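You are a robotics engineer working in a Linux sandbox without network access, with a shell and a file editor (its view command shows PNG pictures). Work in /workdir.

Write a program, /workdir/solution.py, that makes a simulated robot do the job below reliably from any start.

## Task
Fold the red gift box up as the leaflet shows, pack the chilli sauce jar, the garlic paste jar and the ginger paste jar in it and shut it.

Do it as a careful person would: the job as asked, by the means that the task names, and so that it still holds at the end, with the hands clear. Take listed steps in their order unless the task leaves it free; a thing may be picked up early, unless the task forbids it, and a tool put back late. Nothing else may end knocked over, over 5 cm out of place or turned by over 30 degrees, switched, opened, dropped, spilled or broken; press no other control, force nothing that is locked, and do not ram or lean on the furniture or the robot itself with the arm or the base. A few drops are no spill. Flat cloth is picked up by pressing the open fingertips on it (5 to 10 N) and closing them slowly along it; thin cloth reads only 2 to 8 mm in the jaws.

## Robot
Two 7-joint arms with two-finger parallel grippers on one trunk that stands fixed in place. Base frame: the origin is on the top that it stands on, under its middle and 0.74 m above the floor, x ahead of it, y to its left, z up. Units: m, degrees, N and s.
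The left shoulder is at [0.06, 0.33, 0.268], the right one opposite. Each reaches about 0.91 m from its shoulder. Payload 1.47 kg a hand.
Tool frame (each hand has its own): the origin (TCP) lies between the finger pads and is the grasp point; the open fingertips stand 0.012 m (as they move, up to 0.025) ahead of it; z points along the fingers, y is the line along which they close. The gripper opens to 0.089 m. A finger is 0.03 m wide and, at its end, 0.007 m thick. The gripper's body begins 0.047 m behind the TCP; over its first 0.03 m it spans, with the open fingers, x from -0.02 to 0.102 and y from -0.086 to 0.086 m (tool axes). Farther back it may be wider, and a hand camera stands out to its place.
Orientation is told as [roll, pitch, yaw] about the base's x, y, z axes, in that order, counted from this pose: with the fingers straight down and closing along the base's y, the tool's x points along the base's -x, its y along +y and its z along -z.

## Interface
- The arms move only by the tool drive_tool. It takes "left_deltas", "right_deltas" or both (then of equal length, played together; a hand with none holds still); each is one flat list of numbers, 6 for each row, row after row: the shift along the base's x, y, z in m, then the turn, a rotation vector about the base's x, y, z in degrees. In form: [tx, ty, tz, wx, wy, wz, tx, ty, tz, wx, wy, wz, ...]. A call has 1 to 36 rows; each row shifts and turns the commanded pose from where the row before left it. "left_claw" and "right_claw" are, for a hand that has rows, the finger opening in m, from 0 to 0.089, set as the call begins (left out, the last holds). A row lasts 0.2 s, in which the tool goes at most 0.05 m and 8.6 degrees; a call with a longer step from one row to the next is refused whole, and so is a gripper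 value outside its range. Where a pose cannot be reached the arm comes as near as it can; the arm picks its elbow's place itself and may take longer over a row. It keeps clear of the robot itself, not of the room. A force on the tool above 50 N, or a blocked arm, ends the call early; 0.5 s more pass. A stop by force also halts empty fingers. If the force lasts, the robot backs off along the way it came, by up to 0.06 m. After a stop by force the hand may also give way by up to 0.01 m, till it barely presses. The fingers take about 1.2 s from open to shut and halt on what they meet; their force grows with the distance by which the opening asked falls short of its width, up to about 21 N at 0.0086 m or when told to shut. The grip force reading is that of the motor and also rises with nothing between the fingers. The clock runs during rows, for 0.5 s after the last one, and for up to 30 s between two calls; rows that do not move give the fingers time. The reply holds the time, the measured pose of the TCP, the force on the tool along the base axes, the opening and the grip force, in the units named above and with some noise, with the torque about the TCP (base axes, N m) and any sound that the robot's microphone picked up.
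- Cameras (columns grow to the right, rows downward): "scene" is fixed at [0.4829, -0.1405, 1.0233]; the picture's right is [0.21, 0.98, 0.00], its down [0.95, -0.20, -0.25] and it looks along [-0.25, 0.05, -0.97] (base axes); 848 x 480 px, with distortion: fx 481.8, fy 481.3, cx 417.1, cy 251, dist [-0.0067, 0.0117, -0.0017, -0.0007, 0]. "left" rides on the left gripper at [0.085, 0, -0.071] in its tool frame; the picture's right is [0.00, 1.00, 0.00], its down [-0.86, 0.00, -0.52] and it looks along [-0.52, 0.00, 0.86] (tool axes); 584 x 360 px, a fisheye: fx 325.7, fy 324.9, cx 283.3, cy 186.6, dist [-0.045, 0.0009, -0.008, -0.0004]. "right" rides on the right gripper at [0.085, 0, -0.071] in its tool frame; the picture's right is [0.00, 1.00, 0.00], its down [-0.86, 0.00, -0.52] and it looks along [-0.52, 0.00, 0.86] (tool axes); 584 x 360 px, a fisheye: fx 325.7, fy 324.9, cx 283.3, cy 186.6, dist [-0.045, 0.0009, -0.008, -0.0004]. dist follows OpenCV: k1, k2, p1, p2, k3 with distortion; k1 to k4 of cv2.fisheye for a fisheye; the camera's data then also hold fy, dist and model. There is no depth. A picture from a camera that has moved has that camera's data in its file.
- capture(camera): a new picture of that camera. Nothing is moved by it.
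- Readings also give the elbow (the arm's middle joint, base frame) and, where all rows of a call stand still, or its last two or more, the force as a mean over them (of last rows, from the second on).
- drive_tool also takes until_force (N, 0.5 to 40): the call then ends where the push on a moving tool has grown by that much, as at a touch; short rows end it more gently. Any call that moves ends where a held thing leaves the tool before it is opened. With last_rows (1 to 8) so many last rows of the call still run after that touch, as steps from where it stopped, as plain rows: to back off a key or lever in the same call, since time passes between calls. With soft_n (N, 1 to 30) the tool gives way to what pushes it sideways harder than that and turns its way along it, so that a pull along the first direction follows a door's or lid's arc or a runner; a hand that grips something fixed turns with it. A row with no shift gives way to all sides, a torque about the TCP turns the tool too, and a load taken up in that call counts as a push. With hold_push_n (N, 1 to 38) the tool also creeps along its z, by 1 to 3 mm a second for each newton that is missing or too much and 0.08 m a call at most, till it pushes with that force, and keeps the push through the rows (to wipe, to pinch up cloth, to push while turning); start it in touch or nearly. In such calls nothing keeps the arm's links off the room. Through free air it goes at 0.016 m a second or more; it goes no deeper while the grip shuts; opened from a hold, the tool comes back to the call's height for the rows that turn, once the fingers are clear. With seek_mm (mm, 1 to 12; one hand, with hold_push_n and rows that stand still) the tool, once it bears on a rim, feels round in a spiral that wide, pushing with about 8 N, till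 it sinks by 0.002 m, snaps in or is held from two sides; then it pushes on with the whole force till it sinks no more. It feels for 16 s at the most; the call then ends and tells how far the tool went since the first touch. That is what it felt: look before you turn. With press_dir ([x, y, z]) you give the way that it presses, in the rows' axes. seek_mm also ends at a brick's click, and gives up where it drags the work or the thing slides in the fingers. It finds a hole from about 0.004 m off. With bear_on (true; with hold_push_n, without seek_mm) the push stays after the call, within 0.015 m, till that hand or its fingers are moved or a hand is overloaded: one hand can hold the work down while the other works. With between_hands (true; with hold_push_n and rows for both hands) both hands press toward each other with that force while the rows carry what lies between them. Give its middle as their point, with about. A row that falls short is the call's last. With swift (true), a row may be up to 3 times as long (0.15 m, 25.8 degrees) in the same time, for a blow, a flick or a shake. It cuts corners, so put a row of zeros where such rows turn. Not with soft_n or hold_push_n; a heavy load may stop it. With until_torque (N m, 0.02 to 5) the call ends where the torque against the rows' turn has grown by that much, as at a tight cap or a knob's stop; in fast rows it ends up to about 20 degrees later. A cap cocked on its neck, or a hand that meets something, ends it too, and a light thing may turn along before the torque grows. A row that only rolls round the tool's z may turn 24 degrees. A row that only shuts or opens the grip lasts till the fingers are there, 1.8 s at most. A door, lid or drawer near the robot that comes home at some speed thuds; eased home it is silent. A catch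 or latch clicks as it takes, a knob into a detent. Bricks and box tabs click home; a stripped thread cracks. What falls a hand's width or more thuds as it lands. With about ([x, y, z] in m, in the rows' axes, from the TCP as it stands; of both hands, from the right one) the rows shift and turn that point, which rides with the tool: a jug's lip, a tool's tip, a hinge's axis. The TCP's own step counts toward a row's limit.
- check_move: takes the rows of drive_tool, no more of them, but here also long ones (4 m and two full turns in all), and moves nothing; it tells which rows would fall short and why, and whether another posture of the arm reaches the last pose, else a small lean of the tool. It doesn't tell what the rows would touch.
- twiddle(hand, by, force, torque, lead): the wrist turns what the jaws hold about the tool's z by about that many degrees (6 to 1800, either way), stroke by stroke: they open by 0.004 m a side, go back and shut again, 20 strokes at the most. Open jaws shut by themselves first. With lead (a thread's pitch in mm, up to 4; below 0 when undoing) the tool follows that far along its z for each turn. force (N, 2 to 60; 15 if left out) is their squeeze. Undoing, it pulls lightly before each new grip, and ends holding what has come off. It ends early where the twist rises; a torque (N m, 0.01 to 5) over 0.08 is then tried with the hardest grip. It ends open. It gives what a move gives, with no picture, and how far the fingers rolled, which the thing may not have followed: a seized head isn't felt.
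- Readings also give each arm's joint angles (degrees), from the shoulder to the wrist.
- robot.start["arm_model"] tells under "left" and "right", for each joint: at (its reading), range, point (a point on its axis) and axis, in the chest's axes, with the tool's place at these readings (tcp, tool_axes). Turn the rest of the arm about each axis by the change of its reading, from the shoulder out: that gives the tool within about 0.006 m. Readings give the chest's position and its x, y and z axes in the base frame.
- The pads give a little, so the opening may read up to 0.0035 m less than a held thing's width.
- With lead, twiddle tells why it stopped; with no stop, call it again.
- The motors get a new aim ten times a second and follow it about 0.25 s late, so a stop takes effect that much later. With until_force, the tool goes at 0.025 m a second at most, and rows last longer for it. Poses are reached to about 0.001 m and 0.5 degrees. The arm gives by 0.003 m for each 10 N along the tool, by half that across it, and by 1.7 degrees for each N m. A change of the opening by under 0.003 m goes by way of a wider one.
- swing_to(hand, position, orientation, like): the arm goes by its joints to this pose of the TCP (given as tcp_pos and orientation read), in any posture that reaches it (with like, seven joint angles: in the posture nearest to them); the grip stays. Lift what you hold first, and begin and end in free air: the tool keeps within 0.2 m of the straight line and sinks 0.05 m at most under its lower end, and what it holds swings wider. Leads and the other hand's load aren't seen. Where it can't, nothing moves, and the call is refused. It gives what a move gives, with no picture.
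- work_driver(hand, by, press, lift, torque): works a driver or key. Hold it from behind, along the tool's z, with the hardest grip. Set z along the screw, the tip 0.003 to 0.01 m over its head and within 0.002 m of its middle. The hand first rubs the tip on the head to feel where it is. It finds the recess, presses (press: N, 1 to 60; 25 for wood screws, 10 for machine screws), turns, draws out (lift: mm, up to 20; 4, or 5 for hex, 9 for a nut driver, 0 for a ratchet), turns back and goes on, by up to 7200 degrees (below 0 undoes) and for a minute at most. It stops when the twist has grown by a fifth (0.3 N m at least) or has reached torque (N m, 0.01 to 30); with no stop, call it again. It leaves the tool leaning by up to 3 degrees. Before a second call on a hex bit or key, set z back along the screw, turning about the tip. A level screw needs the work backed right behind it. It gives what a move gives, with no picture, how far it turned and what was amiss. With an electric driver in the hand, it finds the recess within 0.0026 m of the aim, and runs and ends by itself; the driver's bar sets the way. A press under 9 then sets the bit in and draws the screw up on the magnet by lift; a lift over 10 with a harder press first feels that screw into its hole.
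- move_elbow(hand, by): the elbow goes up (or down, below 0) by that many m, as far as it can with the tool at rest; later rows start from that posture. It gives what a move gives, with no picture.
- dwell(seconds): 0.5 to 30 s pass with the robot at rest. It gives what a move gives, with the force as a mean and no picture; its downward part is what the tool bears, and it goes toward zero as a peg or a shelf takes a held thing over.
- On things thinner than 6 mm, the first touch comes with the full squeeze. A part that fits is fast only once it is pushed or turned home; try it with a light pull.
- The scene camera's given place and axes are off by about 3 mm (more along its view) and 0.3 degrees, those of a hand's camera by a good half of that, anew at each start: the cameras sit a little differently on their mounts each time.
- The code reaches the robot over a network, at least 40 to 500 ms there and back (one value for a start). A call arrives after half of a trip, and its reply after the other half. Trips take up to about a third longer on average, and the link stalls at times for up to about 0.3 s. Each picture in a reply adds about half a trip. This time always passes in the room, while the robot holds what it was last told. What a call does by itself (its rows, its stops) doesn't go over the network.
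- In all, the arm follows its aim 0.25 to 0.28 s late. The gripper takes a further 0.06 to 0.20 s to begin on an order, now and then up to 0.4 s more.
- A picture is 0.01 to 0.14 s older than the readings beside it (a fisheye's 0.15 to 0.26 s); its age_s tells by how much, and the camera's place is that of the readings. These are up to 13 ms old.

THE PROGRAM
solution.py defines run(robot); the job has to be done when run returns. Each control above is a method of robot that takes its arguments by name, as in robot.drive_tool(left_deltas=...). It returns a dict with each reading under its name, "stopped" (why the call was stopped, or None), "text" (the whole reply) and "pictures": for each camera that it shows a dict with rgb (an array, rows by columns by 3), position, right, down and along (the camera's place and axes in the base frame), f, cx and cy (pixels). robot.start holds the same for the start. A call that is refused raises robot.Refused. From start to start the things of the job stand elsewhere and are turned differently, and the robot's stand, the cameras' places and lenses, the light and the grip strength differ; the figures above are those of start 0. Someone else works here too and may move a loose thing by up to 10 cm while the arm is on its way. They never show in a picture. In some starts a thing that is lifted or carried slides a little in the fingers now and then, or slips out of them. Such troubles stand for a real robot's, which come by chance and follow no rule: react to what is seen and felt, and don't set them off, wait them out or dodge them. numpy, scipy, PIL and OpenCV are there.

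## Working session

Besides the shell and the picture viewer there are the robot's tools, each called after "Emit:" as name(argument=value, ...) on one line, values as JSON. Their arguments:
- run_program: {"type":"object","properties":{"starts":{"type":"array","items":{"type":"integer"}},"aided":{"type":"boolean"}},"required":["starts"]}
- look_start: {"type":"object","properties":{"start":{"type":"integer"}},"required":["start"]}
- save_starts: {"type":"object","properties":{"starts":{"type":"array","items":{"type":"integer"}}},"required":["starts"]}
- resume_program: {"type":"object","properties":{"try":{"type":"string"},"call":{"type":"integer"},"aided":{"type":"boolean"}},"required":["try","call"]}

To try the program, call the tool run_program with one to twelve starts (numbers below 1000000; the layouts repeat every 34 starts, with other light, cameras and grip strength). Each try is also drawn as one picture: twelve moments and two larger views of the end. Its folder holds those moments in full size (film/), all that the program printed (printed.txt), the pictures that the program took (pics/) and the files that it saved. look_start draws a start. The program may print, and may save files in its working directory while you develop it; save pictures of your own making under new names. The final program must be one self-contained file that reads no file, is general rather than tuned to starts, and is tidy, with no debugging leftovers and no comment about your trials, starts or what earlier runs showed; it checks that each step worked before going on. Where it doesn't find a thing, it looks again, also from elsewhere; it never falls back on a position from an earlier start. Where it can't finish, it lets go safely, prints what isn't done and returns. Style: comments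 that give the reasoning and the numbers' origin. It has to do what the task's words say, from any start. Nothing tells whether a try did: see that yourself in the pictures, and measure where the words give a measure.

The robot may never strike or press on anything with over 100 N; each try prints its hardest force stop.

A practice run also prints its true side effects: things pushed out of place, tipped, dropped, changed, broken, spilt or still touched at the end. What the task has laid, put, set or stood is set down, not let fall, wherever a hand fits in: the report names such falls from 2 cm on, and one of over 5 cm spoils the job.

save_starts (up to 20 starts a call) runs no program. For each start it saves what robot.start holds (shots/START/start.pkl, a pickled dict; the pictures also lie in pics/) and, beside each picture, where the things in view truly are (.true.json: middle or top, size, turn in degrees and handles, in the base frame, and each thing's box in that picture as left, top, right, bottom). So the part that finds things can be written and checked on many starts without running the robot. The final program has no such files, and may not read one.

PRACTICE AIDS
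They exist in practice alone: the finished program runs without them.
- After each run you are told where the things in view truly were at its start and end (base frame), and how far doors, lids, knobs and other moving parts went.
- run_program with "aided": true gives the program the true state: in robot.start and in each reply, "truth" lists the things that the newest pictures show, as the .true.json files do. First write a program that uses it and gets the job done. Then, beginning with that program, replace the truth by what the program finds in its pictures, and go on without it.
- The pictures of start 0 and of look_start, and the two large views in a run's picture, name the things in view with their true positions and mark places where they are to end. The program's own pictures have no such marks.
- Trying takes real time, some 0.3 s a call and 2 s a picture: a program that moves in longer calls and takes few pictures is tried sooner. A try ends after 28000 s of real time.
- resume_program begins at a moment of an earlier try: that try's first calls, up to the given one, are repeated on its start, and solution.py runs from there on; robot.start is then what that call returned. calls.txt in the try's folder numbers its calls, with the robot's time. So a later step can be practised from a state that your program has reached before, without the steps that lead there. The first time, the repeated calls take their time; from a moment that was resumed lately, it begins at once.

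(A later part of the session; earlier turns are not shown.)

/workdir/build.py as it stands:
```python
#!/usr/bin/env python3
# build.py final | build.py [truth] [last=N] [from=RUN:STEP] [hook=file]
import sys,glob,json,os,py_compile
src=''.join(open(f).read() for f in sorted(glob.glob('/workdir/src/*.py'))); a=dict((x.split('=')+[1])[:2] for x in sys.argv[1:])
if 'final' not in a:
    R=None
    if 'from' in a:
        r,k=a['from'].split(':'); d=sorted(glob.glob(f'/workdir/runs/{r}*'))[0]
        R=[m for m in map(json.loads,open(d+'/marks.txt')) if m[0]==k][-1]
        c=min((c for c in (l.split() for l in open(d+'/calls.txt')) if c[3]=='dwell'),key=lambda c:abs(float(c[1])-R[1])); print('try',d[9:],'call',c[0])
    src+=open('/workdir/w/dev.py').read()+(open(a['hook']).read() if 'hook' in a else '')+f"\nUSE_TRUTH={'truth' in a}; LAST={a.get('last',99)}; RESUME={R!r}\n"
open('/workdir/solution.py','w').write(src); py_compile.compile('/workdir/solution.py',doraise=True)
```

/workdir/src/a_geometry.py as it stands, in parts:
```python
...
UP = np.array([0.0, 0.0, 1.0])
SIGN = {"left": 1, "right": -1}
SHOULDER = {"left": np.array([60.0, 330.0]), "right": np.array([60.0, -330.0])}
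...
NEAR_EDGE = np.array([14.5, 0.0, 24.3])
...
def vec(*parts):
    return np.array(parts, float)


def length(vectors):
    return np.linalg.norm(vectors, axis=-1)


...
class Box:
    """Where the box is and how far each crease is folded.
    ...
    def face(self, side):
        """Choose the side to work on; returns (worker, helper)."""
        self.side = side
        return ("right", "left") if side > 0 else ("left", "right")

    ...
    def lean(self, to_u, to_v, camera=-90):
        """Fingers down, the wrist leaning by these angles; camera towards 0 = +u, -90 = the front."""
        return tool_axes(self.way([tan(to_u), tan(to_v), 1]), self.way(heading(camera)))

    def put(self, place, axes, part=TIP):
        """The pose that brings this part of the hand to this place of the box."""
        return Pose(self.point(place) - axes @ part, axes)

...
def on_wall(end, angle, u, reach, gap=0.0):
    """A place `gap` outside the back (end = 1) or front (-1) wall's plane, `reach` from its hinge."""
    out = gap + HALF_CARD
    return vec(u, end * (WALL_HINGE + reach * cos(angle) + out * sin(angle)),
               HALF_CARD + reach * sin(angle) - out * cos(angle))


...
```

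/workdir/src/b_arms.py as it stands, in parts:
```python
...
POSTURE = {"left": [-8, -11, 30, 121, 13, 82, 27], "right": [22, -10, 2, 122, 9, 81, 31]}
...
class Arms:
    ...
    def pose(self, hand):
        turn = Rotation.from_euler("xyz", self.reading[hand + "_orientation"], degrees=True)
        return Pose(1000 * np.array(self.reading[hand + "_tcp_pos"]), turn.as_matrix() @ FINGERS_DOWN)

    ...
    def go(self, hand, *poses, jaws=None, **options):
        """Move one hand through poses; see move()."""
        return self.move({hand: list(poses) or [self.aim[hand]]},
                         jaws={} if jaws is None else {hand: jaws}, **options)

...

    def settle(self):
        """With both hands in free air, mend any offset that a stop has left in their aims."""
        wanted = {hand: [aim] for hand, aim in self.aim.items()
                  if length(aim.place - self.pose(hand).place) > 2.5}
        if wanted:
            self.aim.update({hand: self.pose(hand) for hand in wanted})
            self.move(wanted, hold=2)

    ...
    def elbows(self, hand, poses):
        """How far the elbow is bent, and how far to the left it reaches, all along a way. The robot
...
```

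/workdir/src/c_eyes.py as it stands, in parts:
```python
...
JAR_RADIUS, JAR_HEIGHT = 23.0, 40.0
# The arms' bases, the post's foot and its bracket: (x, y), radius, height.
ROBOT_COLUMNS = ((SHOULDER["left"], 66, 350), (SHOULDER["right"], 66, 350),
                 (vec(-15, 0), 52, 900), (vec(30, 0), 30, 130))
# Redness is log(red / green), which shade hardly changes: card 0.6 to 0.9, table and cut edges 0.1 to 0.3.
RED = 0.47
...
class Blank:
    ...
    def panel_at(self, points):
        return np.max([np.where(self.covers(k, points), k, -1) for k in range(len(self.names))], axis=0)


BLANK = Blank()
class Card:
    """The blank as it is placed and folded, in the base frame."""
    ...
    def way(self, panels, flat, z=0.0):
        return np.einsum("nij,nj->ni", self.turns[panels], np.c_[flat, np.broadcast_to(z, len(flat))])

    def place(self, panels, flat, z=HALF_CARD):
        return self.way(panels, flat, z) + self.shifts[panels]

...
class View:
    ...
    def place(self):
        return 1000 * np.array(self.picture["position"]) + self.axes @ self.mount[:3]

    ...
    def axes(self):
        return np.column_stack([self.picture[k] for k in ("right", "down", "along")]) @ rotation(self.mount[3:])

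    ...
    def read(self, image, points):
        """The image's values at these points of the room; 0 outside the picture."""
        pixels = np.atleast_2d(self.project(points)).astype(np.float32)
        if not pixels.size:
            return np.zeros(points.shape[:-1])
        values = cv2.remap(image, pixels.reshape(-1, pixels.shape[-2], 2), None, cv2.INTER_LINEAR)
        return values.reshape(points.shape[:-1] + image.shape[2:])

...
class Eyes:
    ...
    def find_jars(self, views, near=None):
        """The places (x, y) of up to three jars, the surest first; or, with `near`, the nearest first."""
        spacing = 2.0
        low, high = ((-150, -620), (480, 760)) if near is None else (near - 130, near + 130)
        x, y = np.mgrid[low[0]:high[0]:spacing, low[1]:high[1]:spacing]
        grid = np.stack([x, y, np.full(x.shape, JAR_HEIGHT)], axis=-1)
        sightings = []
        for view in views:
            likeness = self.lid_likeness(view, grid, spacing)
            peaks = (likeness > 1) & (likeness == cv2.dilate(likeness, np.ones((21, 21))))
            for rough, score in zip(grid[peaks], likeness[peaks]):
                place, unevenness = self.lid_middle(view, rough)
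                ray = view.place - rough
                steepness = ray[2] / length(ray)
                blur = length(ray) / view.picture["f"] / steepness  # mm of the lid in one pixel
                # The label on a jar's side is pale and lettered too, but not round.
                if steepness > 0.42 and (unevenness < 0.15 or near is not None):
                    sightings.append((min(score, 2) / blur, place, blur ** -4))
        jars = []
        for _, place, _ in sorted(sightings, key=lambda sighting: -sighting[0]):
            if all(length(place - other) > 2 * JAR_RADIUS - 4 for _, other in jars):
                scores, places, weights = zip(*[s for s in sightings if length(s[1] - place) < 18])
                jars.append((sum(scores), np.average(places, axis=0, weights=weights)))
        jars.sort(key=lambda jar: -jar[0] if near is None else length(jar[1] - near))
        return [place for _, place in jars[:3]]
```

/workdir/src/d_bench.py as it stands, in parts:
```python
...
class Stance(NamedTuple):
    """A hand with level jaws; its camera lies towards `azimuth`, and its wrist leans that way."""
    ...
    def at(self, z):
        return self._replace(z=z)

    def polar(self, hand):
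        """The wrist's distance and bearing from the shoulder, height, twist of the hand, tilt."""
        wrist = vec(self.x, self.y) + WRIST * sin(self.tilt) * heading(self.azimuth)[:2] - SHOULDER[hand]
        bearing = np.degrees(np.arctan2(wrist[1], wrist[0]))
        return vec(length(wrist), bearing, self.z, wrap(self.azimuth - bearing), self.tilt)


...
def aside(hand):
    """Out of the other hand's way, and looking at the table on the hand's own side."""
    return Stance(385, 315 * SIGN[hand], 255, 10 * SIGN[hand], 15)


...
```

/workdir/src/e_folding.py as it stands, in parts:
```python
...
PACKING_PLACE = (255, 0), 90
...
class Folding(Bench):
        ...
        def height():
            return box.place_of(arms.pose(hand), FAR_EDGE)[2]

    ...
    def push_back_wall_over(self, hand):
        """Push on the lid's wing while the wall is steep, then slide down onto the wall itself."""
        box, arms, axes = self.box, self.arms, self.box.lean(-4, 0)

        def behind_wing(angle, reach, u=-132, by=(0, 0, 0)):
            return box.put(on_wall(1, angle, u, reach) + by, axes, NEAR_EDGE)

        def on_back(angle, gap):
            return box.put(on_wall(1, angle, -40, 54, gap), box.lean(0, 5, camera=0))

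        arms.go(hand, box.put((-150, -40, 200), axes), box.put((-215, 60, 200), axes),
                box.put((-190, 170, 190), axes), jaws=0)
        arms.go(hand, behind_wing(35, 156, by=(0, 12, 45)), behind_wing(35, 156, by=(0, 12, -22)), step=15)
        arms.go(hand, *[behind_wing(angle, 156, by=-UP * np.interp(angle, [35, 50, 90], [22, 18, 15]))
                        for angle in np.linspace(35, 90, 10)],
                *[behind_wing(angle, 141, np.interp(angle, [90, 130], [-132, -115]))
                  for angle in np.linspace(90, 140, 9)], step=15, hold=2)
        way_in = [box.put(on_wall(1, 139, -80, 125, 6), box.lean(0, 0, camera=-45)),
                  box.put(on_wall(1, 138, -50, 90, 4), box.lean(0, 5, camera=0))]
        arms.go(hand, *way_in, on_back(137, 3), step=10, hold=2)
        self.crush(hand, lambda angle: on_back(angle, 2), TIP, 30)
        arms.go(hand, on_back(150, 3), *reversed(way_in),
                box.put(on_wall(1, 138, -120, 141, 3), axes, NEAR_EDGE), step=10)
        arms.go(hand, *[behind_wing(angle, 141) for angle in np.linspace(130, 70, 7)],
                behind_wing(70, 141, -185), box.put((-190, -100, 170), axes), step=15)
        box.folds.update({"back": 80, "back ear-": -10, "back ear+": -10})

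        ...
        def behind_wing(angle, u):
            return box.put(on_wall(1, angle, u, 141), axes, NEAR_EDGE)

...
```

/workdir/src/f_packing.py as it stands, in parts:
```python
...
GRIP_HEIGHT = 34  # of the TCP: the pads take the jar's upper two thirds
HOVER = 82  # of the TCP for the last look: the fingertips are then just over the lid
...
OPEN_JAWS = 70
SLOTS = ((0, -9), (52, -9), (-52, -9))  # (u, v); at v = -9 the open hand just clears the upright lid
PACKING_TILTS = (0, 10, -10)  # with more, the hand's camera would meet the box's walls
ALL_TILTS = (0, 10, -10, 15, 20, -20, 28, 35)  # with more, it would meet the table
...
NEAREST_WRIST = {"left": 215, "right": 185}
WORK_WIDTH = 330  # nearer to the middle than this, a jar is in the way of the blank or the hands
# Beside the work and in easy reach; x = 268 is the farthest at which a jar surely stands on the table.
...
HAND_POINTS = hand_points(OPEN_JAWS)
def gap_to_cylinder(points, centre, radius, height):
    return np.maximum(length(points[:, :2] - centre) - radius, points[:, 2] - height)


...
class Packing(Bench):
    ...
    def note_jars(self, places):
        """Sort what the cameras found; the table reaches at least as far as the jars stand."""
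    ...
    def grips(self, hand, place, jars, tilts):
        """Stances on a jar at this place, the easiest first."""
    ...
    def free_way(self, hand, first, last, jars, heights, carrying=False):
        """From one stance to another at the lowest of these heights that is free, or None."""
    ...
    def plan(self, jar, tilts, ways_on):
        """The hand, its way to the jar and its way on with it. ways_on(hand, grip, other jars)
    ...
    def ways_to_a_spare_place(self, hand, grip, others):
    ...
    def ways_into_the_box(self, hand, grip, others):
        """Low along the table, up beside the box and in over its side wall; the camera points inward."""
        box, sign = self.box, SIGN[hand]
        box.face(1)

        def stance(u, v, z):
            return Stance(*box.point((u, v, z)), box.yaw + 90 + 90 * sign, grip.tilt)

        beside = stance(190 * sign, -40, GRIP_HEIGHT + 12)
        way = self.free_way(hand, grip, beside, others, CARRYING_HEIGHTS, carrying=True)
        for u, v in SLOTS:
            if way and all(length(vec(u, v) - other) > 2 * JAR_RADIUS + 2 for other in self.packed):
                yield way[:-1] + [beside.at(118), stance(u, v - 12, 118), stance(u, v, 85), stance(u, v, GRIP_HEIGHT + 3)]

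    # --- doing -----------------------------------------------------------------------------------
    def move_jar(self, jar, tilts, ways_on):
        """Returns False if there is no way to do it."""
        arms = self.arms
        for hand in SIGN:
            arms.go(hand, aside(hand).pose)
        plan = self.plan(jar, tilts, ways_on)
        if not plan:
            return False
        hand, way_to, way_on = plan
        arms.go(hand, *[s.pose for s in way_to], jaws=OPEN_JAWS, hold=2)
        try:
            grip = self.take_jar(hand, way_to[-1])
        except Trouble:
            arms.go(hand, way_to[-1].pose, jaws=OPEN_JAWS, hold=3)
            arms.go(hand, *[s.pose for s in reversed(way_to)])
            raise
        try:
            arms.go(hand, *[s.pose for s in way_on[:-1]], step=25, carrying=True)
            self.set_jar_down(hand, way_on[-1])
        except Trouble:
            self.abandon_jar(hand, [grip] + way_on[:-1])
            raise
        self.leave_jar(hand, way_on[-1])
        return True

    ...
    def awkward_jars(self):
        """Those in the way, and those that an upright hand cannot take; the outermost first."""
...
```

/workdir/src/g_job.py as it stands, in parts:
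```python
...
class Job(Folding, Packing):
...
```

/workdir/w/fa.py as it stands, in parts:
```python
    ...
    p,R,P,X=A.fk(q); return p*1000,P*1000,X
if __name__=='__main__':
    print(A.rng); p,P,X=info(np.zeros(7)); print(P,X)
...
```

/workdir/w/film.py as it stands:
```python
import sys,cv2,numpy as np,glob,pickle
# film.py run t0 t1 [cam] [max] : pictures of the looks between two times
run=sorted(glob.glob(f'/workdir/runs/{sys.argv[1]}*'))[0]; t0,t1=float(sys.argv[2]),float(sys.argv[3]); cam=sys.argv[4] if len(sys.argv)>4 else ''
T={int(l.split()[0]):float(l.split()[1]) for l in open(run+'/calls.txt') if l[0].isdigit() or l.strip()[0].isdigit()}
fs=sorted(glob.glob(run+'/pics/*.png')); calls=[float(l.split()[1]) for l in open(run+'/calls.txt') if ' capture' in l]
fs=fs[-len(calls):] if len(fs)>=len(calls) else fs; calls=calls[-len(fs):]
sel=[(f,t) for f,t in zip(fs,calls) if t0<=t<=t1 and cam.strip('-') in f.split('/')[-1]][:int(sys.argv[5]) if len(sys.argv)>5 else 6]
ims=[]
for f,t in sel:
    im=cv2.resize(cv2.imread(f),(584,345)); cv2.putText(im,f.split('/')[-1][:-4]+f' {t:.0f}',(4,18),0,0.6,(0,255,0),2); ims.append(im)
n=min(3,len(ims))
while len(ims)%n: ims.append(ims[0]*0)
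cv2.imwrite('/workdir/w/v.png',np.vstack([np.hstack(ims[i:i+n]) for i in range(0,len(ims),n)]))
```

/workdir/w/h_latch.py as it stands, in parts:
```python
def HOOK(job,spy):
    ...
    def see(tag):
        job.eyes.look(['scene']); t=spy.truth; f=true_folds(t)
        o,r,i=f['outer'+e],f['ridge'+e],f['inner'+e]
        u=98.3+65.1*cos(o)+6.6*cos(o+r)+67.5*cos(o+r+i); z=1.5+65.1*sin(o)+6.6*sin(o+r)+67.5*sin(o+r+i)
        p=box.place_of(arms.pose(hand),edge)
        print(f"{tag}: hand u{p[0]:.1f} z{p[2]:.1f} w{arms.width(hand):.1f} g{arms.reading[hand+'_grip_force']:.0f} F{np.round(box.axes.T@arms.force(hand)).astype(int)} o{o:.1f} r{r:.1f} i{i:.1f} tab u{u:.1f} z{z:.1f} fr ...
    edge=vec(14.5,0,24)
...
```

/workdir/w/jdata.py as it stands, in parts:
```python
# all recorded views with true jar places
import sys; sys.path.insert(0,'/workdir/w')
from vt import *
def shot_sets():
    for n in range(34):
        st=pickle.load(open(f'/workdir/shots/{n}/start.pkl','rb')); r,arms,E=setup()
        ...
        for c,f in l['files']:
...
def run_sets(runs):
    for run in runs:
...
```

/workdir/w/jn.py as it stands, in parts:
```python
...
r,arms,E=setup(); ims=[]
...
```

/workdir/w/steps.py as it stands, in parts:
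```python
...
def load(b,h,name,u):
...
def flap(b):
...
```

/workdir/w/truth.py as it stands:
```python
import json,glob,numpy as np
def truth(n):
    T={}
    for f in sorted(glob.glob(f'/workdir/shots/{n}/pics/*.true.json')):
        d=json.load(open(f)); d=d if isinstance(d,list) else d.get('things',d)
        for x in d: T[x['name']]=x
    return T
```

View /workdir/w/v1.png

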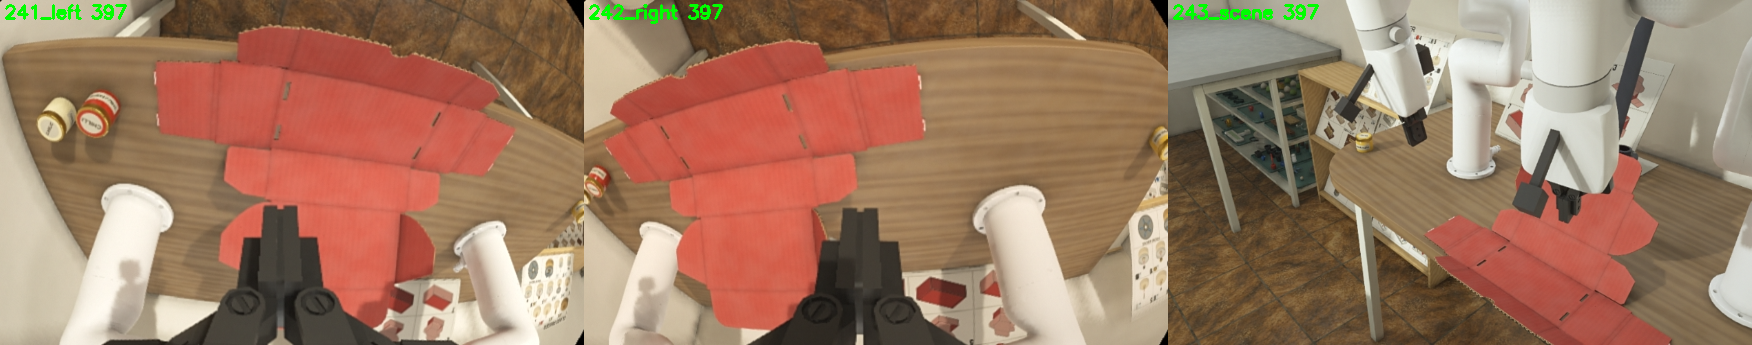

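```bash
cd /workdir && python3 w/jn.py 059_start3,059_start14; cat > w/pt3.py <<'E'
import sys,pickle,time,glob; sys.path.insert(0,'/workdir/w')
from truth import truth
exec(''.join(open(f).read() for f in sorted(glob.glob('/workdir/src/*.py'))))
J=np.array([x['centre'][:2] for n in range(34) for k,x in truth(n).items() if k.endswith('jar')])*1000
print(J.min(0),J.max(0)); print(sorted(np.round(J).astype(int).tolist(),key=lambda j:j[1]))
class R:
    start=pickle.load(open('/workdir/shots/0/start.pkl','rb')); Refused=KeyError
    def check_move(**k): return {'text':''}
job=Job(R); job.box=Box((284,22),78); jar=vec(30,215); job.jars=[jar,vec(269,345),vec(270,-345)]; job.left_wall=677
job.arms.reading=dict(R.start); job.arms.reading.update({'left_joint angles':[-24,-18,22,127,8,84,8],'right_joint angles':[12,-17,-10,128,0,84,13]})
for hand in SIGN:
    G=job.grips(hand,jar,job.jars[1:],ALL_TILTS); print(hand,len(G))
    for grip in G[:12]:
        way_to = job.free_way(hand, aside(hand), grip.at(HOVER), job.jars, (130, 200, 275))
        if not way_to: print(grip,'noway'); continue
        e1=np.array(list(job.arms.elbows(hand,[s.pose for s in way_to+[grip]])))
        print(f"az{grip.azimuth} t{grip.tilt} r{grip.polar(hand)[0]:.0f} tw{grip.polar(hand)[3]:.0f} j4 {e1[:,0].max():.0f} y{e1[:,1].max():.0f}",[w is not None for w in job.ways_to_a_spare_place(hand,grip,job.jars[1:])])
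E
python3 w/pt3.py; grep -c check_move runs/059_start22/calls.txt
```

```text
059_start3 4 [276. 182.] [array([2.6, 2.7])] 2.5 0.2 1.0
059_start3 6 [100. 232.] [] 0.48 0.07 1.0
059_start14 4 [ 10. -90.] [array([2. , 0.2])] 2.78 0.11 1.0
059_start14 6 [-12. 449.] [array([-1.9, -0.2])] 1.1 0.05 1.0
059_start14 35 [305. 372.] [array([0.5, 1.4]), array([-62.6,  40.6])] 2.64 0.15 1.0
059_start14 37 [269. 486.] [array([-0.7,  1.3]), array([-72.7, -44.7])] 2.25 0.05 1.0
059_start14 39 [197. 438.] [array([-1.3,  3.2])] 2.09 0.14 1.0
[ -13. -611.] [363. 541.]
[[198, -611], [164, -561], [194, -553], [273, -514], [-4, -499], [22, -480], [193, -465], [274, -460], [363, -459], [171, -427], [188, -426], [272, -419], [270, -418], [226, -417], [308, -416], [249, -393], [280, -372], [226, -364], [331, -362], [234, -360], [300, -341], [274, -328], [349, -325], [252, -320], [199, -318], [251, -313], [51, -228], [108, -225], [64, -205], [132, -200], [85, -189], [209, -179], [239, -172], [104, -154], [9, -91], [62, 118], [261, 125], [352, 127], [200, 135], [291, 145], [176, 149], [287, 149], [340, 157], [130, 166], [72, 169], [113, 177], [95, 178], [19, 179], [64, 182], [277, 185], [234, 186], [158, 197], [184, 200], [348, 202], [285, 204], [252, 204], [127, 213], [296, 213], [310, 214], [29, 215], [77, 220], [258, 222], [97, 223], [36, 223], [-5, 228], [101, 232], [287, 235], [228, 235], [295, 238], [196, 246], [360, 249], [342, 253], [179, 261], [340, 270], [195, 277], [350, 283], [220, 286], [181, 286], [357, 287], [329, 294], [225, 300], [356, 301], [220, 320], [256, 339], [269, 340], [291, 341], [303, 363], [289, 363], [293, 371], [304, 372], [280, 383], [237, 387], [264, 411], [269, 414], [187, 428], [227, 437], [332, 442], [-13, 450], [136, 468], [158, 532], [160, 538], [92, 541]]
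left 1
Stance(x=np.float64(30.0), y=np.float64(215.0), z=34, azimuth=225, tilt=28) noway
right 13
Stance(x=np.float64(30.0), y=np.float64(215.0), z=34, azimuth=225, tilt=15) noway
Stance(x=np.float64(30.0), y=np.float64(215.0), z=34, azimuth=225, tilt=10) noway
Stance(x=np.float64(30.0), y=np.float64(215.0), z=34, azimuth=210, tilt=15) noway
Stance(x=np.float64(30.0), y=np.float64(215.0), z=34, azimuth=225, tilt=20) noway
az240 t15 r494 tw143 j4 128 y-90 [True, True, True, True, True, True]
Stance(x=np.float64(30.0), y=np.float64(215.0), z=34, azimuth=210, tilt=20) noway
az240 t10 r510 tw144 j4 128 y-86 [True, True, True, True, True, True]
az225 t28 r476 tw121 j4 128 y-77 [False, True, False, False, False, False]
az255 t15 r485 tw159 j4 128 y-97 [True, True, True, True, True, True]
az240 t20 r477 tw141 j4 129 y-92 [True, True, True, True, True, True]
az255 t20 r466 tw159 j4 131 y-97 [True, True, True, True, True, True]
az300 t15 r490 tw-150 j4 129 y-95 [True, True, True, True, True, True]
12
```

View /workdir/w/v.png

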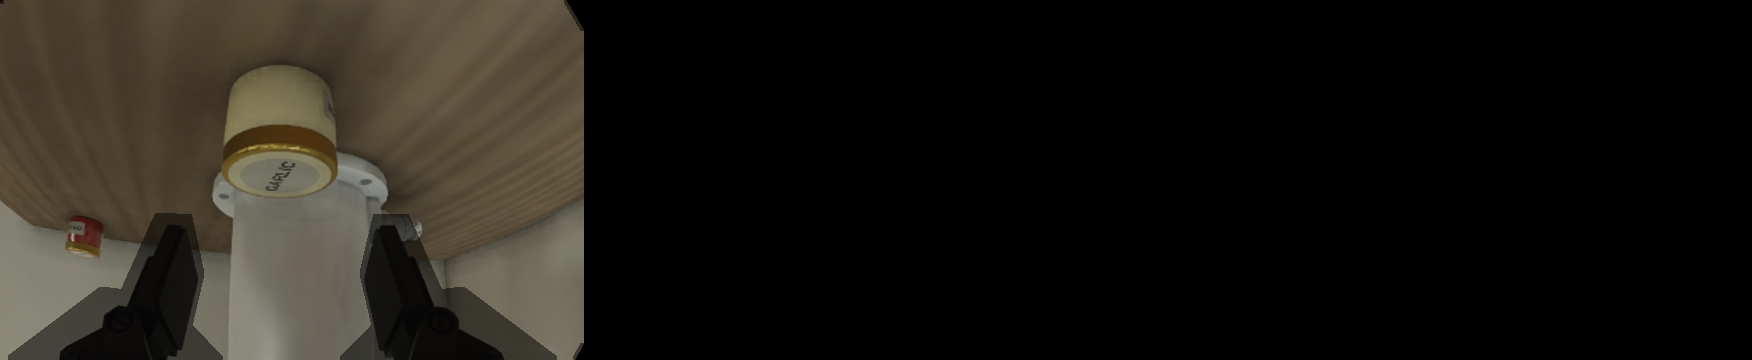

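```bash
cd /workdir && cat >> w/pt3.py <<'E'
print()
for tilt in (20,28,35):
  for az in range(240,375,15):
    s=Stance(*jar,34,az,tilt); P=s.pose.place+HAND_POINTS@s.pose.axes.T
    behind = np.where(abs(P[:, 1]) < 380, np.minimum(80 + P[:, 2] / 3, 150), 150)
    g=[gap_to_cylinder(P,c,r,h) for c,r,h in ROBOT_COLUMNS]
    print(tilt,az,f"r{s.polar('left')[0]:.0f} tw{s.polar('left')[3]:.0f}",[f"{x.min():.0f}@z{P[x.argmin(),2]:.0f}" for x in g],round((P[:,0]+behind).min()))
E
python3 w/pt3.py | tail -27; python3 w/film.py 059_start22 0 40 - 12
```

```text
20 240 r202 tw-9 ['23@z121', '332@z289', '13@z289', '66@z188'] 48
20 255 r203 tw-0 ['26@z121', '325@z289', '21@z289', '50@z88'] 46
20 270 r202 tw9 ['23@z121', '333@z289', '17@z289', '48@z88'] 51
20 285 r197 tw17 ['15@z19', '327@z289', '18@z289', '50@z88'] 56
20 300 r189 tw26 ['5@z19', '327@z289', '46@z289', '66@z188'] 63
20 315 r177 tw35 ['-7@z70', '342@z289', '82@z276', '78@z208'] 66
20 330 r163 tw45 ['-22@z70', '369@z289', '82@z80', '100@z80'] 73
20 345 r146 tw54 ['-25@z81', '394@z80', '89@z64', '101@z80'] 82
20 360 r127 tw65 ['-29@z69', '401@z69', '90@z70', '107@z92'] 94
28 240 r233 tw-8 ['24@z22', '306@z267', '-18@z267', '51@z171'] 44
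28 255 r235 tw-0 ['34@z22', '293@z267', '-13@z267', '45@z69'] 44
28 270 r233 tw7 ['25@z22', '299@z267', '-17@z267', '42@z69'] 50
28 285 r227 tw15 ['14@z22', '293@z267', '-0@z267', '45@z69'] 58
28 300 r217 tw23 ['4@z22', '298@z267', '44@z276', '51@z171'] 64
28 315 r204 tw30 ['-2@z71', '321@z267', '80@z74', '73@z190'] 66
28 330 r187 tw38 ['-19@z71', '358@z267', '81@z74', '96@z74'] 72
28 345 r167 tw46 ['-25@z71', '393@z74', '89@z91', '100@z74'] 81
28 360 r144 tw53 ['-29@z54', '401@z54', '92@z71', '107@z71'] 93
35 240 r258 tw-7 ['23@z25', '286@z243', '-33@z243', '41@z154'] 33
35 255 r261 tw-0 ['33@z25', '268@z243', '-40@z243', '33@z154'] 42
35 270 r258 tw7 ['23@z25', '272@z243', '-43@z243', '39@z51'] 48
35 285 r252 tw13 ['12@z25', '267@z243', '-3@z225', '33@z154'] 59
35 300 r241 tw20 ['3@z25', '276@z243', '44@z248', '41@z154'] 64
35 315 r226 tw27 ['-2@z25', '306@z243', '77@z69', '72@z201'] 66
35 330 r208 tw33 ['-16@z71', '351@z243', '80@z69', '94@z69'] 72
35 345 r186 tw40 ['-25@z71', '391@z69', '89@z80', '100@z69'] 81
35 360 r160 tw46 ['-29@z79', '401@z79', '93@z71', '107@z71'] 93
```

View /workdir/w/v.png

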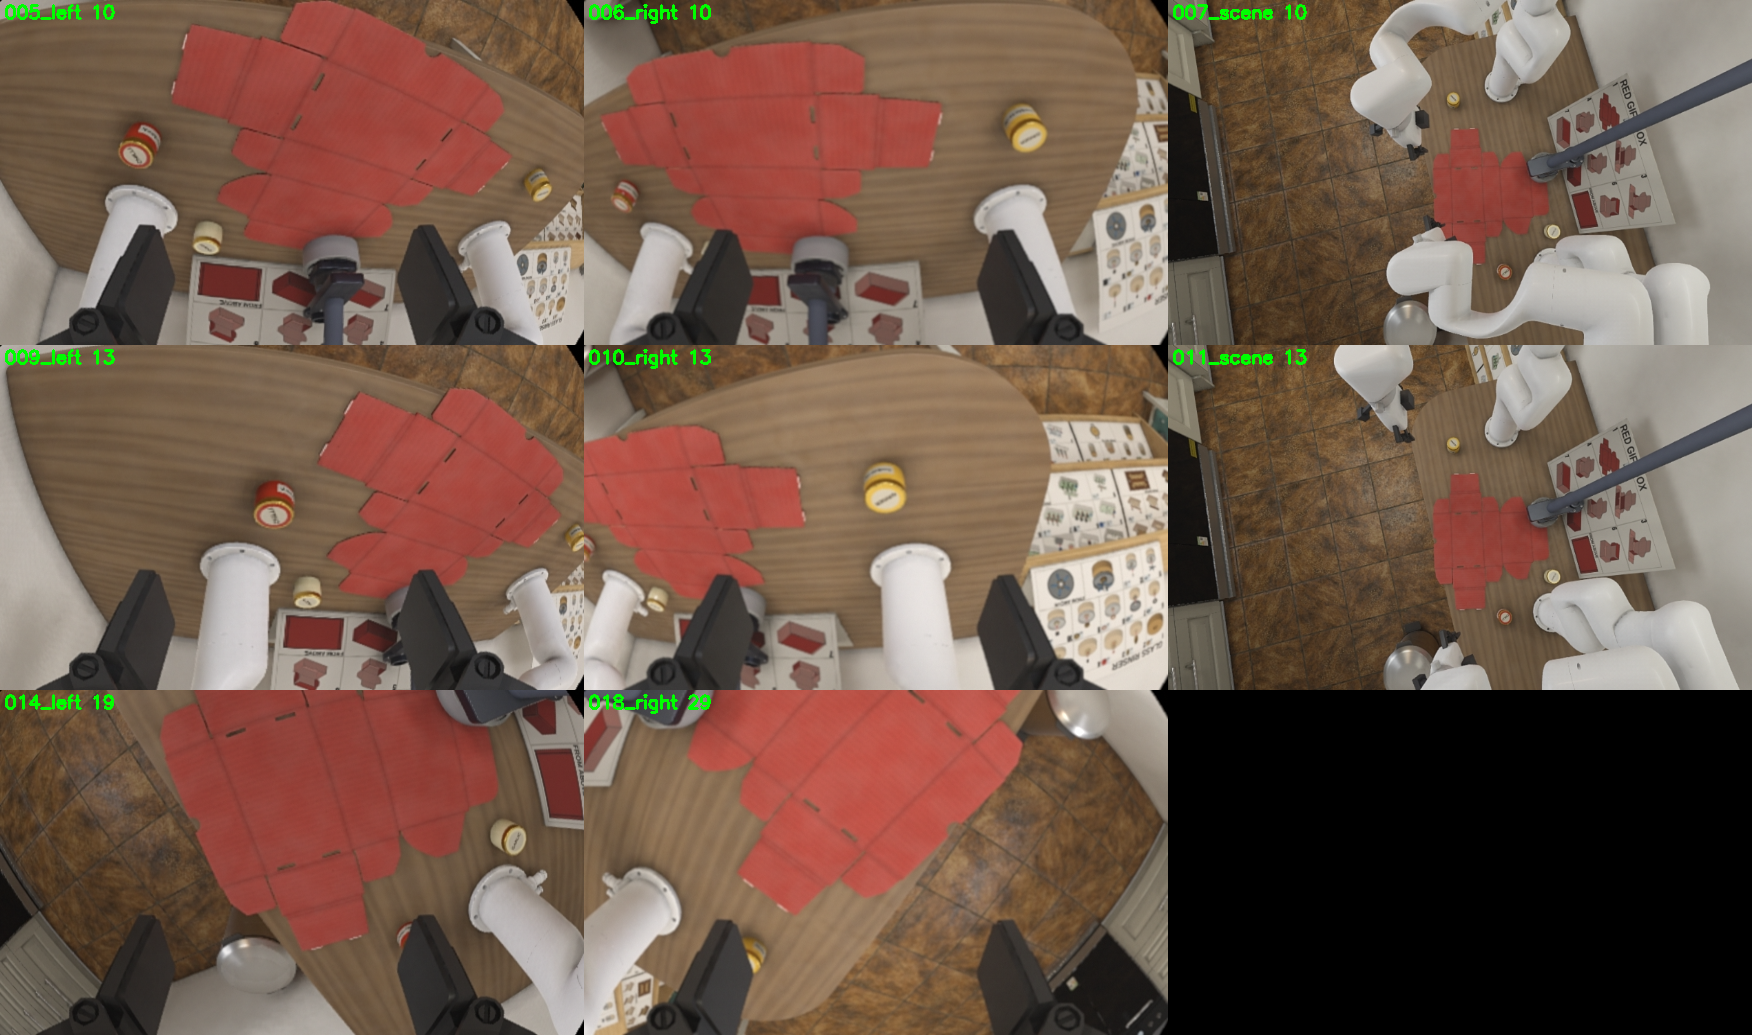

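```bash
cd /workdir && python3 - <<'E'
def sub(p,*pairs):
    s=open(p).read()
    for a,b in pairs:
        assert s.count(a)==1,(p,a,s.count(a)); s=s.replace(a,b)
    open(p,'w').write(s)
open('w/sub.py','w').write('''def sub(p,*pairs):
    p='/workdir/src/'+p; s=open(p).read()
    for a,b in pairs:
        assert s.count(a)==1,(p,a,s.count(a)); s=s.replace(a,b)
    open(p,'w').write(s)
''')
sub('src/c_eyes.py',
('''# The arms' bases, the post's foot and its bracket: (x, y), radius, height.
ROBOT_COLUMNS = ((SHOULDER["left"], 66, 350), (SHOULDER["right"], 66, 350),
                 (vec(-15, 0), 52, 900), (vec(30, 0), 30, 130))
''',''),
('''((-150, -620), (480, 760)) if near''','''((-150, -760), (480, 760)) if near'''),
('''        sightings = []
''','''        # Where a jar is expected, less will do: a hand that leans far sees the lid almost edge-on.
        least_likeness, least_steepness, most_unevenness = (1, 0.42, 0.15) if near is None else (0.3, 0.3, 1)
        sightings = []
'''),
('peaks = (likeness > 1) &','peaks = (likeness > least_likeness) &'),
('if steepness > 0.42 and (unevenness < 0.15 or near is not None):','if steepness > least_steepness and unevenness < most_unevenness:'))
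sub('src/f_packing.py',
('''SLOTS = ((0, -9), (52, -9), (-52, -9))  # (u, v); at v = -9 the open hand just clears the upright lid
''','''ROW_V = -9  # here the open hand just clears the upright lid
ROW_END = 56  # u of the outer jars; the lid's wings will come down at 86
'''),
('''WORK_WIDTH = 330''','''# The arms' bases and their flanges, the post, its foot and its bracket: (x, y), radius, height.
ROBOT_COLUMNS = [(place, *size) for place in SHOULDER.values() for size in ((52, 350), (66, 14))]
ROBOT_COLUMNS += [(vec(-30, 0), 40, 900), (vec(-15, 0), 52, 130), (vec(30, 0), 30, 130)]
WORK_WIDTH = 330'''),
('''        for u, v in SLOTS:
            if way and all(length(vec(u, v) - other) > 2 * JAR_RADIUS + 2 for other in self.packed):
                yield way[:-1] + [beside.at(118), stance(u, v - 12, 118), stance(u, v, 85), stance(u, v, GRIP_HEIGHT + 3)]
''','''        for u in self.free_slots(sign) if way else ():
            yield way[:-1] + [beside.at(118), stance(u, ROW_V - 12, 118), stance(u, ROW_V, 85),
                              stance(u, ROW_V, GRIP_HEIGHT + 3)]

    def free_slots(self, sign):
        """The row's ends are filled first; the last jar goes where it has the most room."""
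        def room(u):
            return min((length(vec(u, ROW_V) - other) for other in self.packed), default=np.inf)

        slots = [sign * ROW_END, -sign * ROW_END] if len(self.packed) < 2 else [max(range(-60, 61), key=room)]
        return [u for u in slots if room(u) > 2 * JAR_RADIUS + 1]
'''),
('''        arms.go(hand, *[s.pose for s in way_to], jaws=OPEN_JAWS, hold=2)
''','''        arms.go(hand, *[s.pose for s in way_to], jaws=OPEN_JAWS, hold=2)
        arms.settle([hand], 1.5)
'''),
('''            arms.go(hand, *[s.pose for s in way_on[:-1]], step=25, carrying=True)
''','''            arms.go(hand, *[s.pose for s in way_on[:-1]], step=25, hold=2, carrying=True)
            arms.settle([hand], 1.5)
'''))
sub('src/b_arms.py',
('''    def settle(self):
        """With both hands in free air, mend any offset that a stop has left in their aims."""
        wanted = {hand: [aim] for hand, aim in self.aim.items()
                  if length(aim.place - self.pose(hand).place) > 2.5}
''','''    def settle(self, hands=SIGN, tolerance=2.5):
        """In free air, mend any offset that a stop or the arm's own error has left in the aims."""
        wanted = {hand: [self.aim[hand]] for hand in hands
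                  if length(self.aim[hand].place - self.pose(hand).place) > tolerance}
'''))
E
cat > w/clr.py <<'E'
import sys,pickle,glob; sys.path.insert(0,'/workdir/w')
exec(''.join(open(f).read() for f in sorted(glob.glob('/workdir/src/*.py'))))
class R:
    start=pickle.load(open('/workdir/shots/0/start.pkl','rb')); Refused=KeyError
    def check_move(**k): return {'text':''}
def hp(width=0,sp=4):
    links=np.interp(width,[0,89],[50,86])
    B={'body':((-22,22),(-52,52),(-77,-47)),'body2':((-37,37),(-52,52),(-160,-77)),'up':((-50,50),(-50,50),(-290,-160)),'block':((-55,-30),(-16,16),(-120,-73)),'cam':((75,110),(-18,18),(-98,-60)),'links':((-18,18),(-links,links),(-55,-32)),'link2':((-16,16),(-20-width/2,20+width/2),(-32,-15))}
    return {k:np.stack(np.meshgrid(*[np.linspace(a,b,2+int(abs(b-a)/sp)) for a,b in bl]),-1).reshape(-1,3) for k,bl in B.items()}
from scipy.spatial import cKDTree
G=np.mgrid[-234:235:3,-122:292:3].reshape(2,-1).T.astype(float); PN=BLANK.panel_at(G); G=G[PN>=0]; PN=PN[PN>=0]
def gaps(box,folds,pose,width=0):
    t=cKDTree(Card(box.centre,box.yaw,{**box.folds,**folds}).place(PN,G)); out=[]
    for k,P in hp(width).items():
        d,i=t.query(pose.place+P@pose.axes.T); out.append((d.min()-1.5,k,BLANK.names[PN[i[d.argmin()]]]))
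    return ' '.join(f'{k}/{n}:{d:.0f}' for d,k,n in sorted(out)[:2])
if __name__=='__main__':
    job=Job(R); box=job.box=Box((282,40),90); box.face(1)
    job.arms.reading=dict(R.start); job.arms.reading.update({'right_joint angles':POSTURE['right']})
    def old(angle,reach,u,lean,dz): return box.put(on_wall(1,angle,u,reach)-UP*dz,box.lean(lean,0),NEAR_EDGE)
    for name,U,L in (('old',([90,130],[-132,-115]),([0,1],[-4,-4])),('new',([50,80,115,140],[-132,-106,-100,-110]),([50,80,115,140],[-4,-28,-26,-4]))):
        poses=[]; print(name)
        for a in np.arange(45,141,7.5):
            p=old(a,156 if a<=90 else 141,np.interp(a,*U),np.interp(a,*L),np.interp(a,[35,50,90],[22,18,15]) if a<=90 else 0); poses.append(p)
            e=np.array(list(job.arms.elbows('right',[box.put((-150,-40,200),p.axes),box.put((-215,60,200),box.lean(-4,0)),box.put((-190,170,190),box.lean(-4,0))]+poses)))
            print(a,round(np.interp(a,*U)),round(np.interp(a,*L)),gaps(box,{'back':a,'front':26},p),'j4 %.0f'%e[-1,0])
E
python3 w/clr.py; python3 w/jn.py 059_start3,059_start14,059_start2,059_start7,059_start27,059_start30,059_start22,059_start13 | cut -c1-170
```

```text
old
45.0 -132 -4 links/flap:5 body/flap:12 j4 172
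52.5 -132 -4 links/flap:4 body/flap:7 j4 169
60.0 -132 -4 links/flap:4 body/flap:6 j4 168
67.5 -132 -4 links/flap:4 body/flap:6 j4 166
75.0 -132 -4 links/flap:4 body/flap:5 j4 164
82.5 -132 -4 links/flap:4 body/flap:4 j4 162
90.0 -132 -4 links/flap:4 body/flap:5 j4 160
97.5 -129 -4 body/flap:4 links/flap:5 j4 158
105.0 -126 -4 links/flap:12 body/flap:12 j4 157
112.5 -122 -4 links/flap:20 link2/wing-:21 j4 155
120.0 -119 -4 link2/wing-:23 links/flap:27 j4 153
127.5 -116 -4 link2/wing-:25 links/flap:33 j4 152
135.0 -115 -4 link2/wing-:28 cam/flap:38 j4 151
new
45.0 -132 -4 links/flap:5 body/flap:12 j4 172
52.5 -130 -6 links/flap:4 body/flap:9 j4 171
60.0 -123 -12 links/flap:4 body/flap:10 j4 173
67.5 -117 -18 links/flap:4 body/flap:12 j4 174
75.0 -110 -24 links/flap:5 body/flap:14 j4 176
82.5 -106 -28 links/flap:6 body/flap:15 j4 175
90.0 -104 -27 links/flap:4 body/flap:14 j4 172
97.5 -103 -27 links/flap:7 body/flap:13 j4 170
105.0 -102 -27 links/flap:15 link2/wing-:16 j4 167
112.5 -100 -26 link2/wing-:17 links/flap:24 j4 165
120.0 -102 -22 link2/wing-:20 links/flap:31 j4 161
127.5 -105 -15 link2/wing-:24 links/flap:36 j4 157
135.0 -108 -8 link2/wing-:28 cam/flap:38 j4 153
059_start3 4 [276. 182.] [array([2.6, 2.7])] 2.5 0.2 1.0
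059_start3 6 [100. 232.] [array([ 1.3, -0.4])] 0.48 0.07 1.0
059_start14 4 [ 10. -90.] [array([2. , 0.2])] 2.78 0.11 1.0
059_start14 6 [-12. 449.] [array([-1.9, -0.2])] 1.1 0.05 1.0
059_start14 35 [305. 372.] [array([0.5, 1.4]), array([-62.6,  40.6])] 2.64 0.15 1.0
059_start14 37 [269. 486.] [array([-0.7,  1.3]), array([-72.7, -44.7]), array([88.6, -8.6])] 2.25 0.05 1.0
059_start14 39 [197. 438.] [array([-1.3,  3.2])] 2.09 0.14 1.0
059_start2 4 [175. 151.] [array([ 1.9, -0.7])] 1.95 0.06 1.0
059_start2 6 [ 64. 183.] [array([ 1.9, -0.4])] 2.58 0.16 1.0
059_start2 29 [270. 344.] [array([0.6, 1.3]), array([-12.8,  70.7])] 2.9 0.06 1.0
059_start2 31 [257. 414.] [array([0.5, 0.6])] 2.97 0.09 1.0
059_start2 33 [ 192. -553.] [array([2. , 2.1])] 2.55 0.08 1.0
059_start7 4 [  84. -189.] [array([ 0.6, -0.9])] 2.04 0.09 1.0
059_start7 27 [331. 439.] [array([-0.2,  2.6]), array([-55.3,   1.1]), array([-103.3,   -2. ])] 1.89 0.13 1.0
059_start7 29 [ 268. -344.] [array([ 1.1, -0.1]), array([ 28.5, -71.4]), array([ 71.3, -64.9])] 2.24 0.11 1.0
059_start7 31 [224. 436.] [array([2.1, 0.7])] 1.74 0.07 1.0
059_start7 33 [268. 342.] [array([0. , 3.3])] 2.03 0.09 1.0
059_start7 35 [266. 337.] [array([2.6, 4. ])] 2.03 0.09 1.0
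059_start7 37 [271. 342.] [array([-0.6,  0.6])] 2.0 0.09 1.0
059_start27 4 [256. 222.] [array([ 1.8, -0.6])] 2.42 0.13 1.0
059_start27 6 [219. 320.] [array([2.6, 0. ])] 1.9 0.06 1.0
059_start27 29 [268. 345.] [array([2.1, 0. ])] 2.09 0.05 1.0
059_start27 31 [267. 486.] [array([2.5, 0.5])] 2.12 0.12 1.0
059_start27 34 [ 233. -358.] [array([0.6, 0.1])] 2.48 0.08 1.0
059_start30 4 [289. 145.] [array([1.2, 0.8])] 2.58 0.08 1.0
059_start30 6 [ 94. 178.] [array([0. , 0.8])] 1.7 0.06 1.0
059_start30 29 [ 272. -420.] [array([2.8, 0. ])] 2.5 0.19 1.0
059_start30 31 [268. 346.] [array([0.5, 0.2]), array([-12. ,  68.6])] 2.42 0.08 1.0
059_start30 33 [256. 412.] [array([ 0.6, -0.6])] 1.97 0.06 1.0
059_start22 4 [ 250. -314.] [array([0.6, 1.3])] 2.26 0.09 1.0
059_start22 6 [226. 300.] [array([ 0.6, -2.1])] 2.34 0.12 1.0
059_start13 10 [289. 150.] [array([ 1.9, -1.2])] 2.67 0.11 1.0
059_start13 17 [ 61. 120.] [array([ 3.9, -2.6])] 2.33 0.08 1.0
```

```bash
cd /workdir && python3 - <<'E'
import sys; sys.path.insert(0,'w')
from sub import sub
sub('e_folding.py',
('''        def behind_wing(angle, reach, u=-132, by=(0, 0, 0)):
            return box.put(on_wall(1, angle, u, reach) + by, axes, NEAR_EDGE)
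''','''        def behind_wing(angle, by=(0, 0, 0)):
            """The wing's own crease is half as strong as the wall's, so the finger works near it as soon
            as the arm has room to lean the hand out past the tuck flap."""
            stages = [55, 85, 115, 140]
            u, lean = np.interp(angle, stages, [-132, -107, -101, -110]), np.interp(angle, stages, [4, 25, 24, 4])
            # While the wing leans back, the finger's side bears on its upper edge.
            place = (on_wall(1, angle, u, 141) if angle > 90 else
                     on_wall(1, angle, u, 156) - UP * np.interp(angle, [35, 50, 90], [22, 18, 15]))
            return box.put(place + by, box.lean(-lean, 0), NEAR_EDGE)
'''),
('''        arms.go(hand, behind_wing(35, 156, by=(0, 12, 45)), behind_wing(35, 156, by=(0, 12, -22)), step=15)
        arms.go(hand, *[behind_wing(angle, 156, by=-UP * np.interp(angle, [35, 50, 90], [22, 18, 15]))
                        for angle in np.linspace(35, 90, 10)],
                *[behind_wing(angle, 141, np.interp(angle, [90, 130], [-132, -115]))
                  for angle in np.linspace(90, 140, 9)], step=15, hold=2)
''','''        arms.go(hand, behind_wing(35, by=(0, 12, 67)), behind_wing(35, by=(0, 12, 0)), step=15)
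        arms.go(hand, *map(behind_wing, np.linspace(35, 140, 22)), step=15, hold=2)
'''),
('''        arms.go(hand, on_back(150, 3), *reversed(way_in),
                box.put(on_wall(1, 138, -120, 141, 3), axes, NEAR_EDGE), step=10)
        arms.go(hand, *[behind_wing(angle, 141) for angle in np.linspace(130, 70, 7)],
                behind_wing(70, 141, -185), box.put((-190, -100, 170), axes), step=15)
''','''        # The finger goes back with the wall, which would otherwise flick the blank about.
        arms.go(hand, on_back(150, 3), *reversed(way_in), behind_wing(138, by=(0, 2, 2)), step=10)
        arms.go(hand, *map(behind_wing, np.linspace(130, 70, 7)),
                box.put(on_wall(1, 70, -185, 141), axes, NEAR_EDGE), box.put((-190, -100, 170), axes), step=15)
'''))
E
cat > w/h_plan.py <<'E'

def HOOK(job,spy):
    import random
    arms=job.arms
    for hand in SIGN: arms.go(hand,aside(hand).pose,jaws=70)
    LAY=__LAY__
    rnd=np.random.default_rng(1); bad=0; n=0
    for k,(c,yaw,jars,wall) in enumerate(LAY):
        job.latched=set(); job.box=Box(c,yaw); job.right_end=-440.; job.left_wall=wall
        job.note_jars([vec(*j) for j in jars]); out=[]; n0=spy.n
        for it in range(6):
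            aw=job.awkward_jars()
            if not aw: break
            for jar in aw:
                p=job.plan(jar,ALL_TILTS,job.ways_to_a_spare_place)
                if p:
                    g=p[1][-1]; e=p[2][-1]; out.append(f"{p[0][0]}{g.tilt:.0f}")
                    job.jars=[j if j is not jar else vec(e.x,e.y) for j in job.jars]; break
            else: out.append('FAIL '+str(np.round(aw).tolist())); break
        job.latched={1,-1}; job.box=Box(*PACKING_PLACE)
        for it in range(5):
            if not job.jars: break
            for jar in sorted(job.jars,key=lambda j:-j[0]):
                p=job.plan(jar,PACKING_TILTS,job.ways_into_the_box)
                if p:
                    e=p[2][-1]; out.append(f"P{p[0][0]}")
                    job.jars=[j for j in job.jars if j is not jar]; job.packed.append((job.box.axes.T@(vec(e.x,e.y,0)-job.box.centre))[:2]); break
            else: out.append('PACKFAIL '+str(np.round(job.jars).tolist())); break
        if 'FAIL' in ' '.join(out) or spy.n-n0>16: print(k,wall,*out,spy.n-n0)
    # coverage map for one jar, wall at 560
    job.latched=set(); job.box=Box((250,0),90); job.left_wall=560
    for x in range(-40,400,55):
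        row=''
        for y in range(520,-640,-40):
            jar=vec(x,y); job.jars=[jar]; job.packed=[]; job.right_end=min(-440,y); job.left_wall=max(560,y+130)
            if min(length(jar-s) for s in SHOULDER.values())<92 or length(jar-(0,0))<85: row+='O'; continue
            if not job.awkward_jars(): row+='.'; continue
            p=job.plan(jar,ALL_TILTS,job.ways_to_a_spare_place); row+=p[0][0] if p else 'X'
        print(f'{x:4d}',row)
    raise SystemExit
E
cat > w/mkplan.py <<'E'
import sys; sys.path.insert(0,'/workdir/w')
from truth import truth
import numpy as np
WALL={2:533,23:530,0:581,3:578,12:631,27:631,19:728,7:773,14:773,22:677,13:530,30:530}; L=[]
for n in range(34):
    T=truth(n); b=T['red gift box']; J=[(np.array(x['centre'][:2])*1000).round().tolist() for k,x in T.items() if k.endswith('jar')]
    L.append(((np.array(b['centre'][:2])*1000).round().tolist(),b['yaw'],J,WALL.get(n,max(530,max(j[1] for j in J)+220))))
open('/workdir/w/h_plan2.py','w').write(open('/workdir/w/h_plan.py').read().replace('__LAY__',repr(L)))
E
python3 w/mkplan.py; ./build.py hook=w/h_plan2.py
```

```text
(no output)
```

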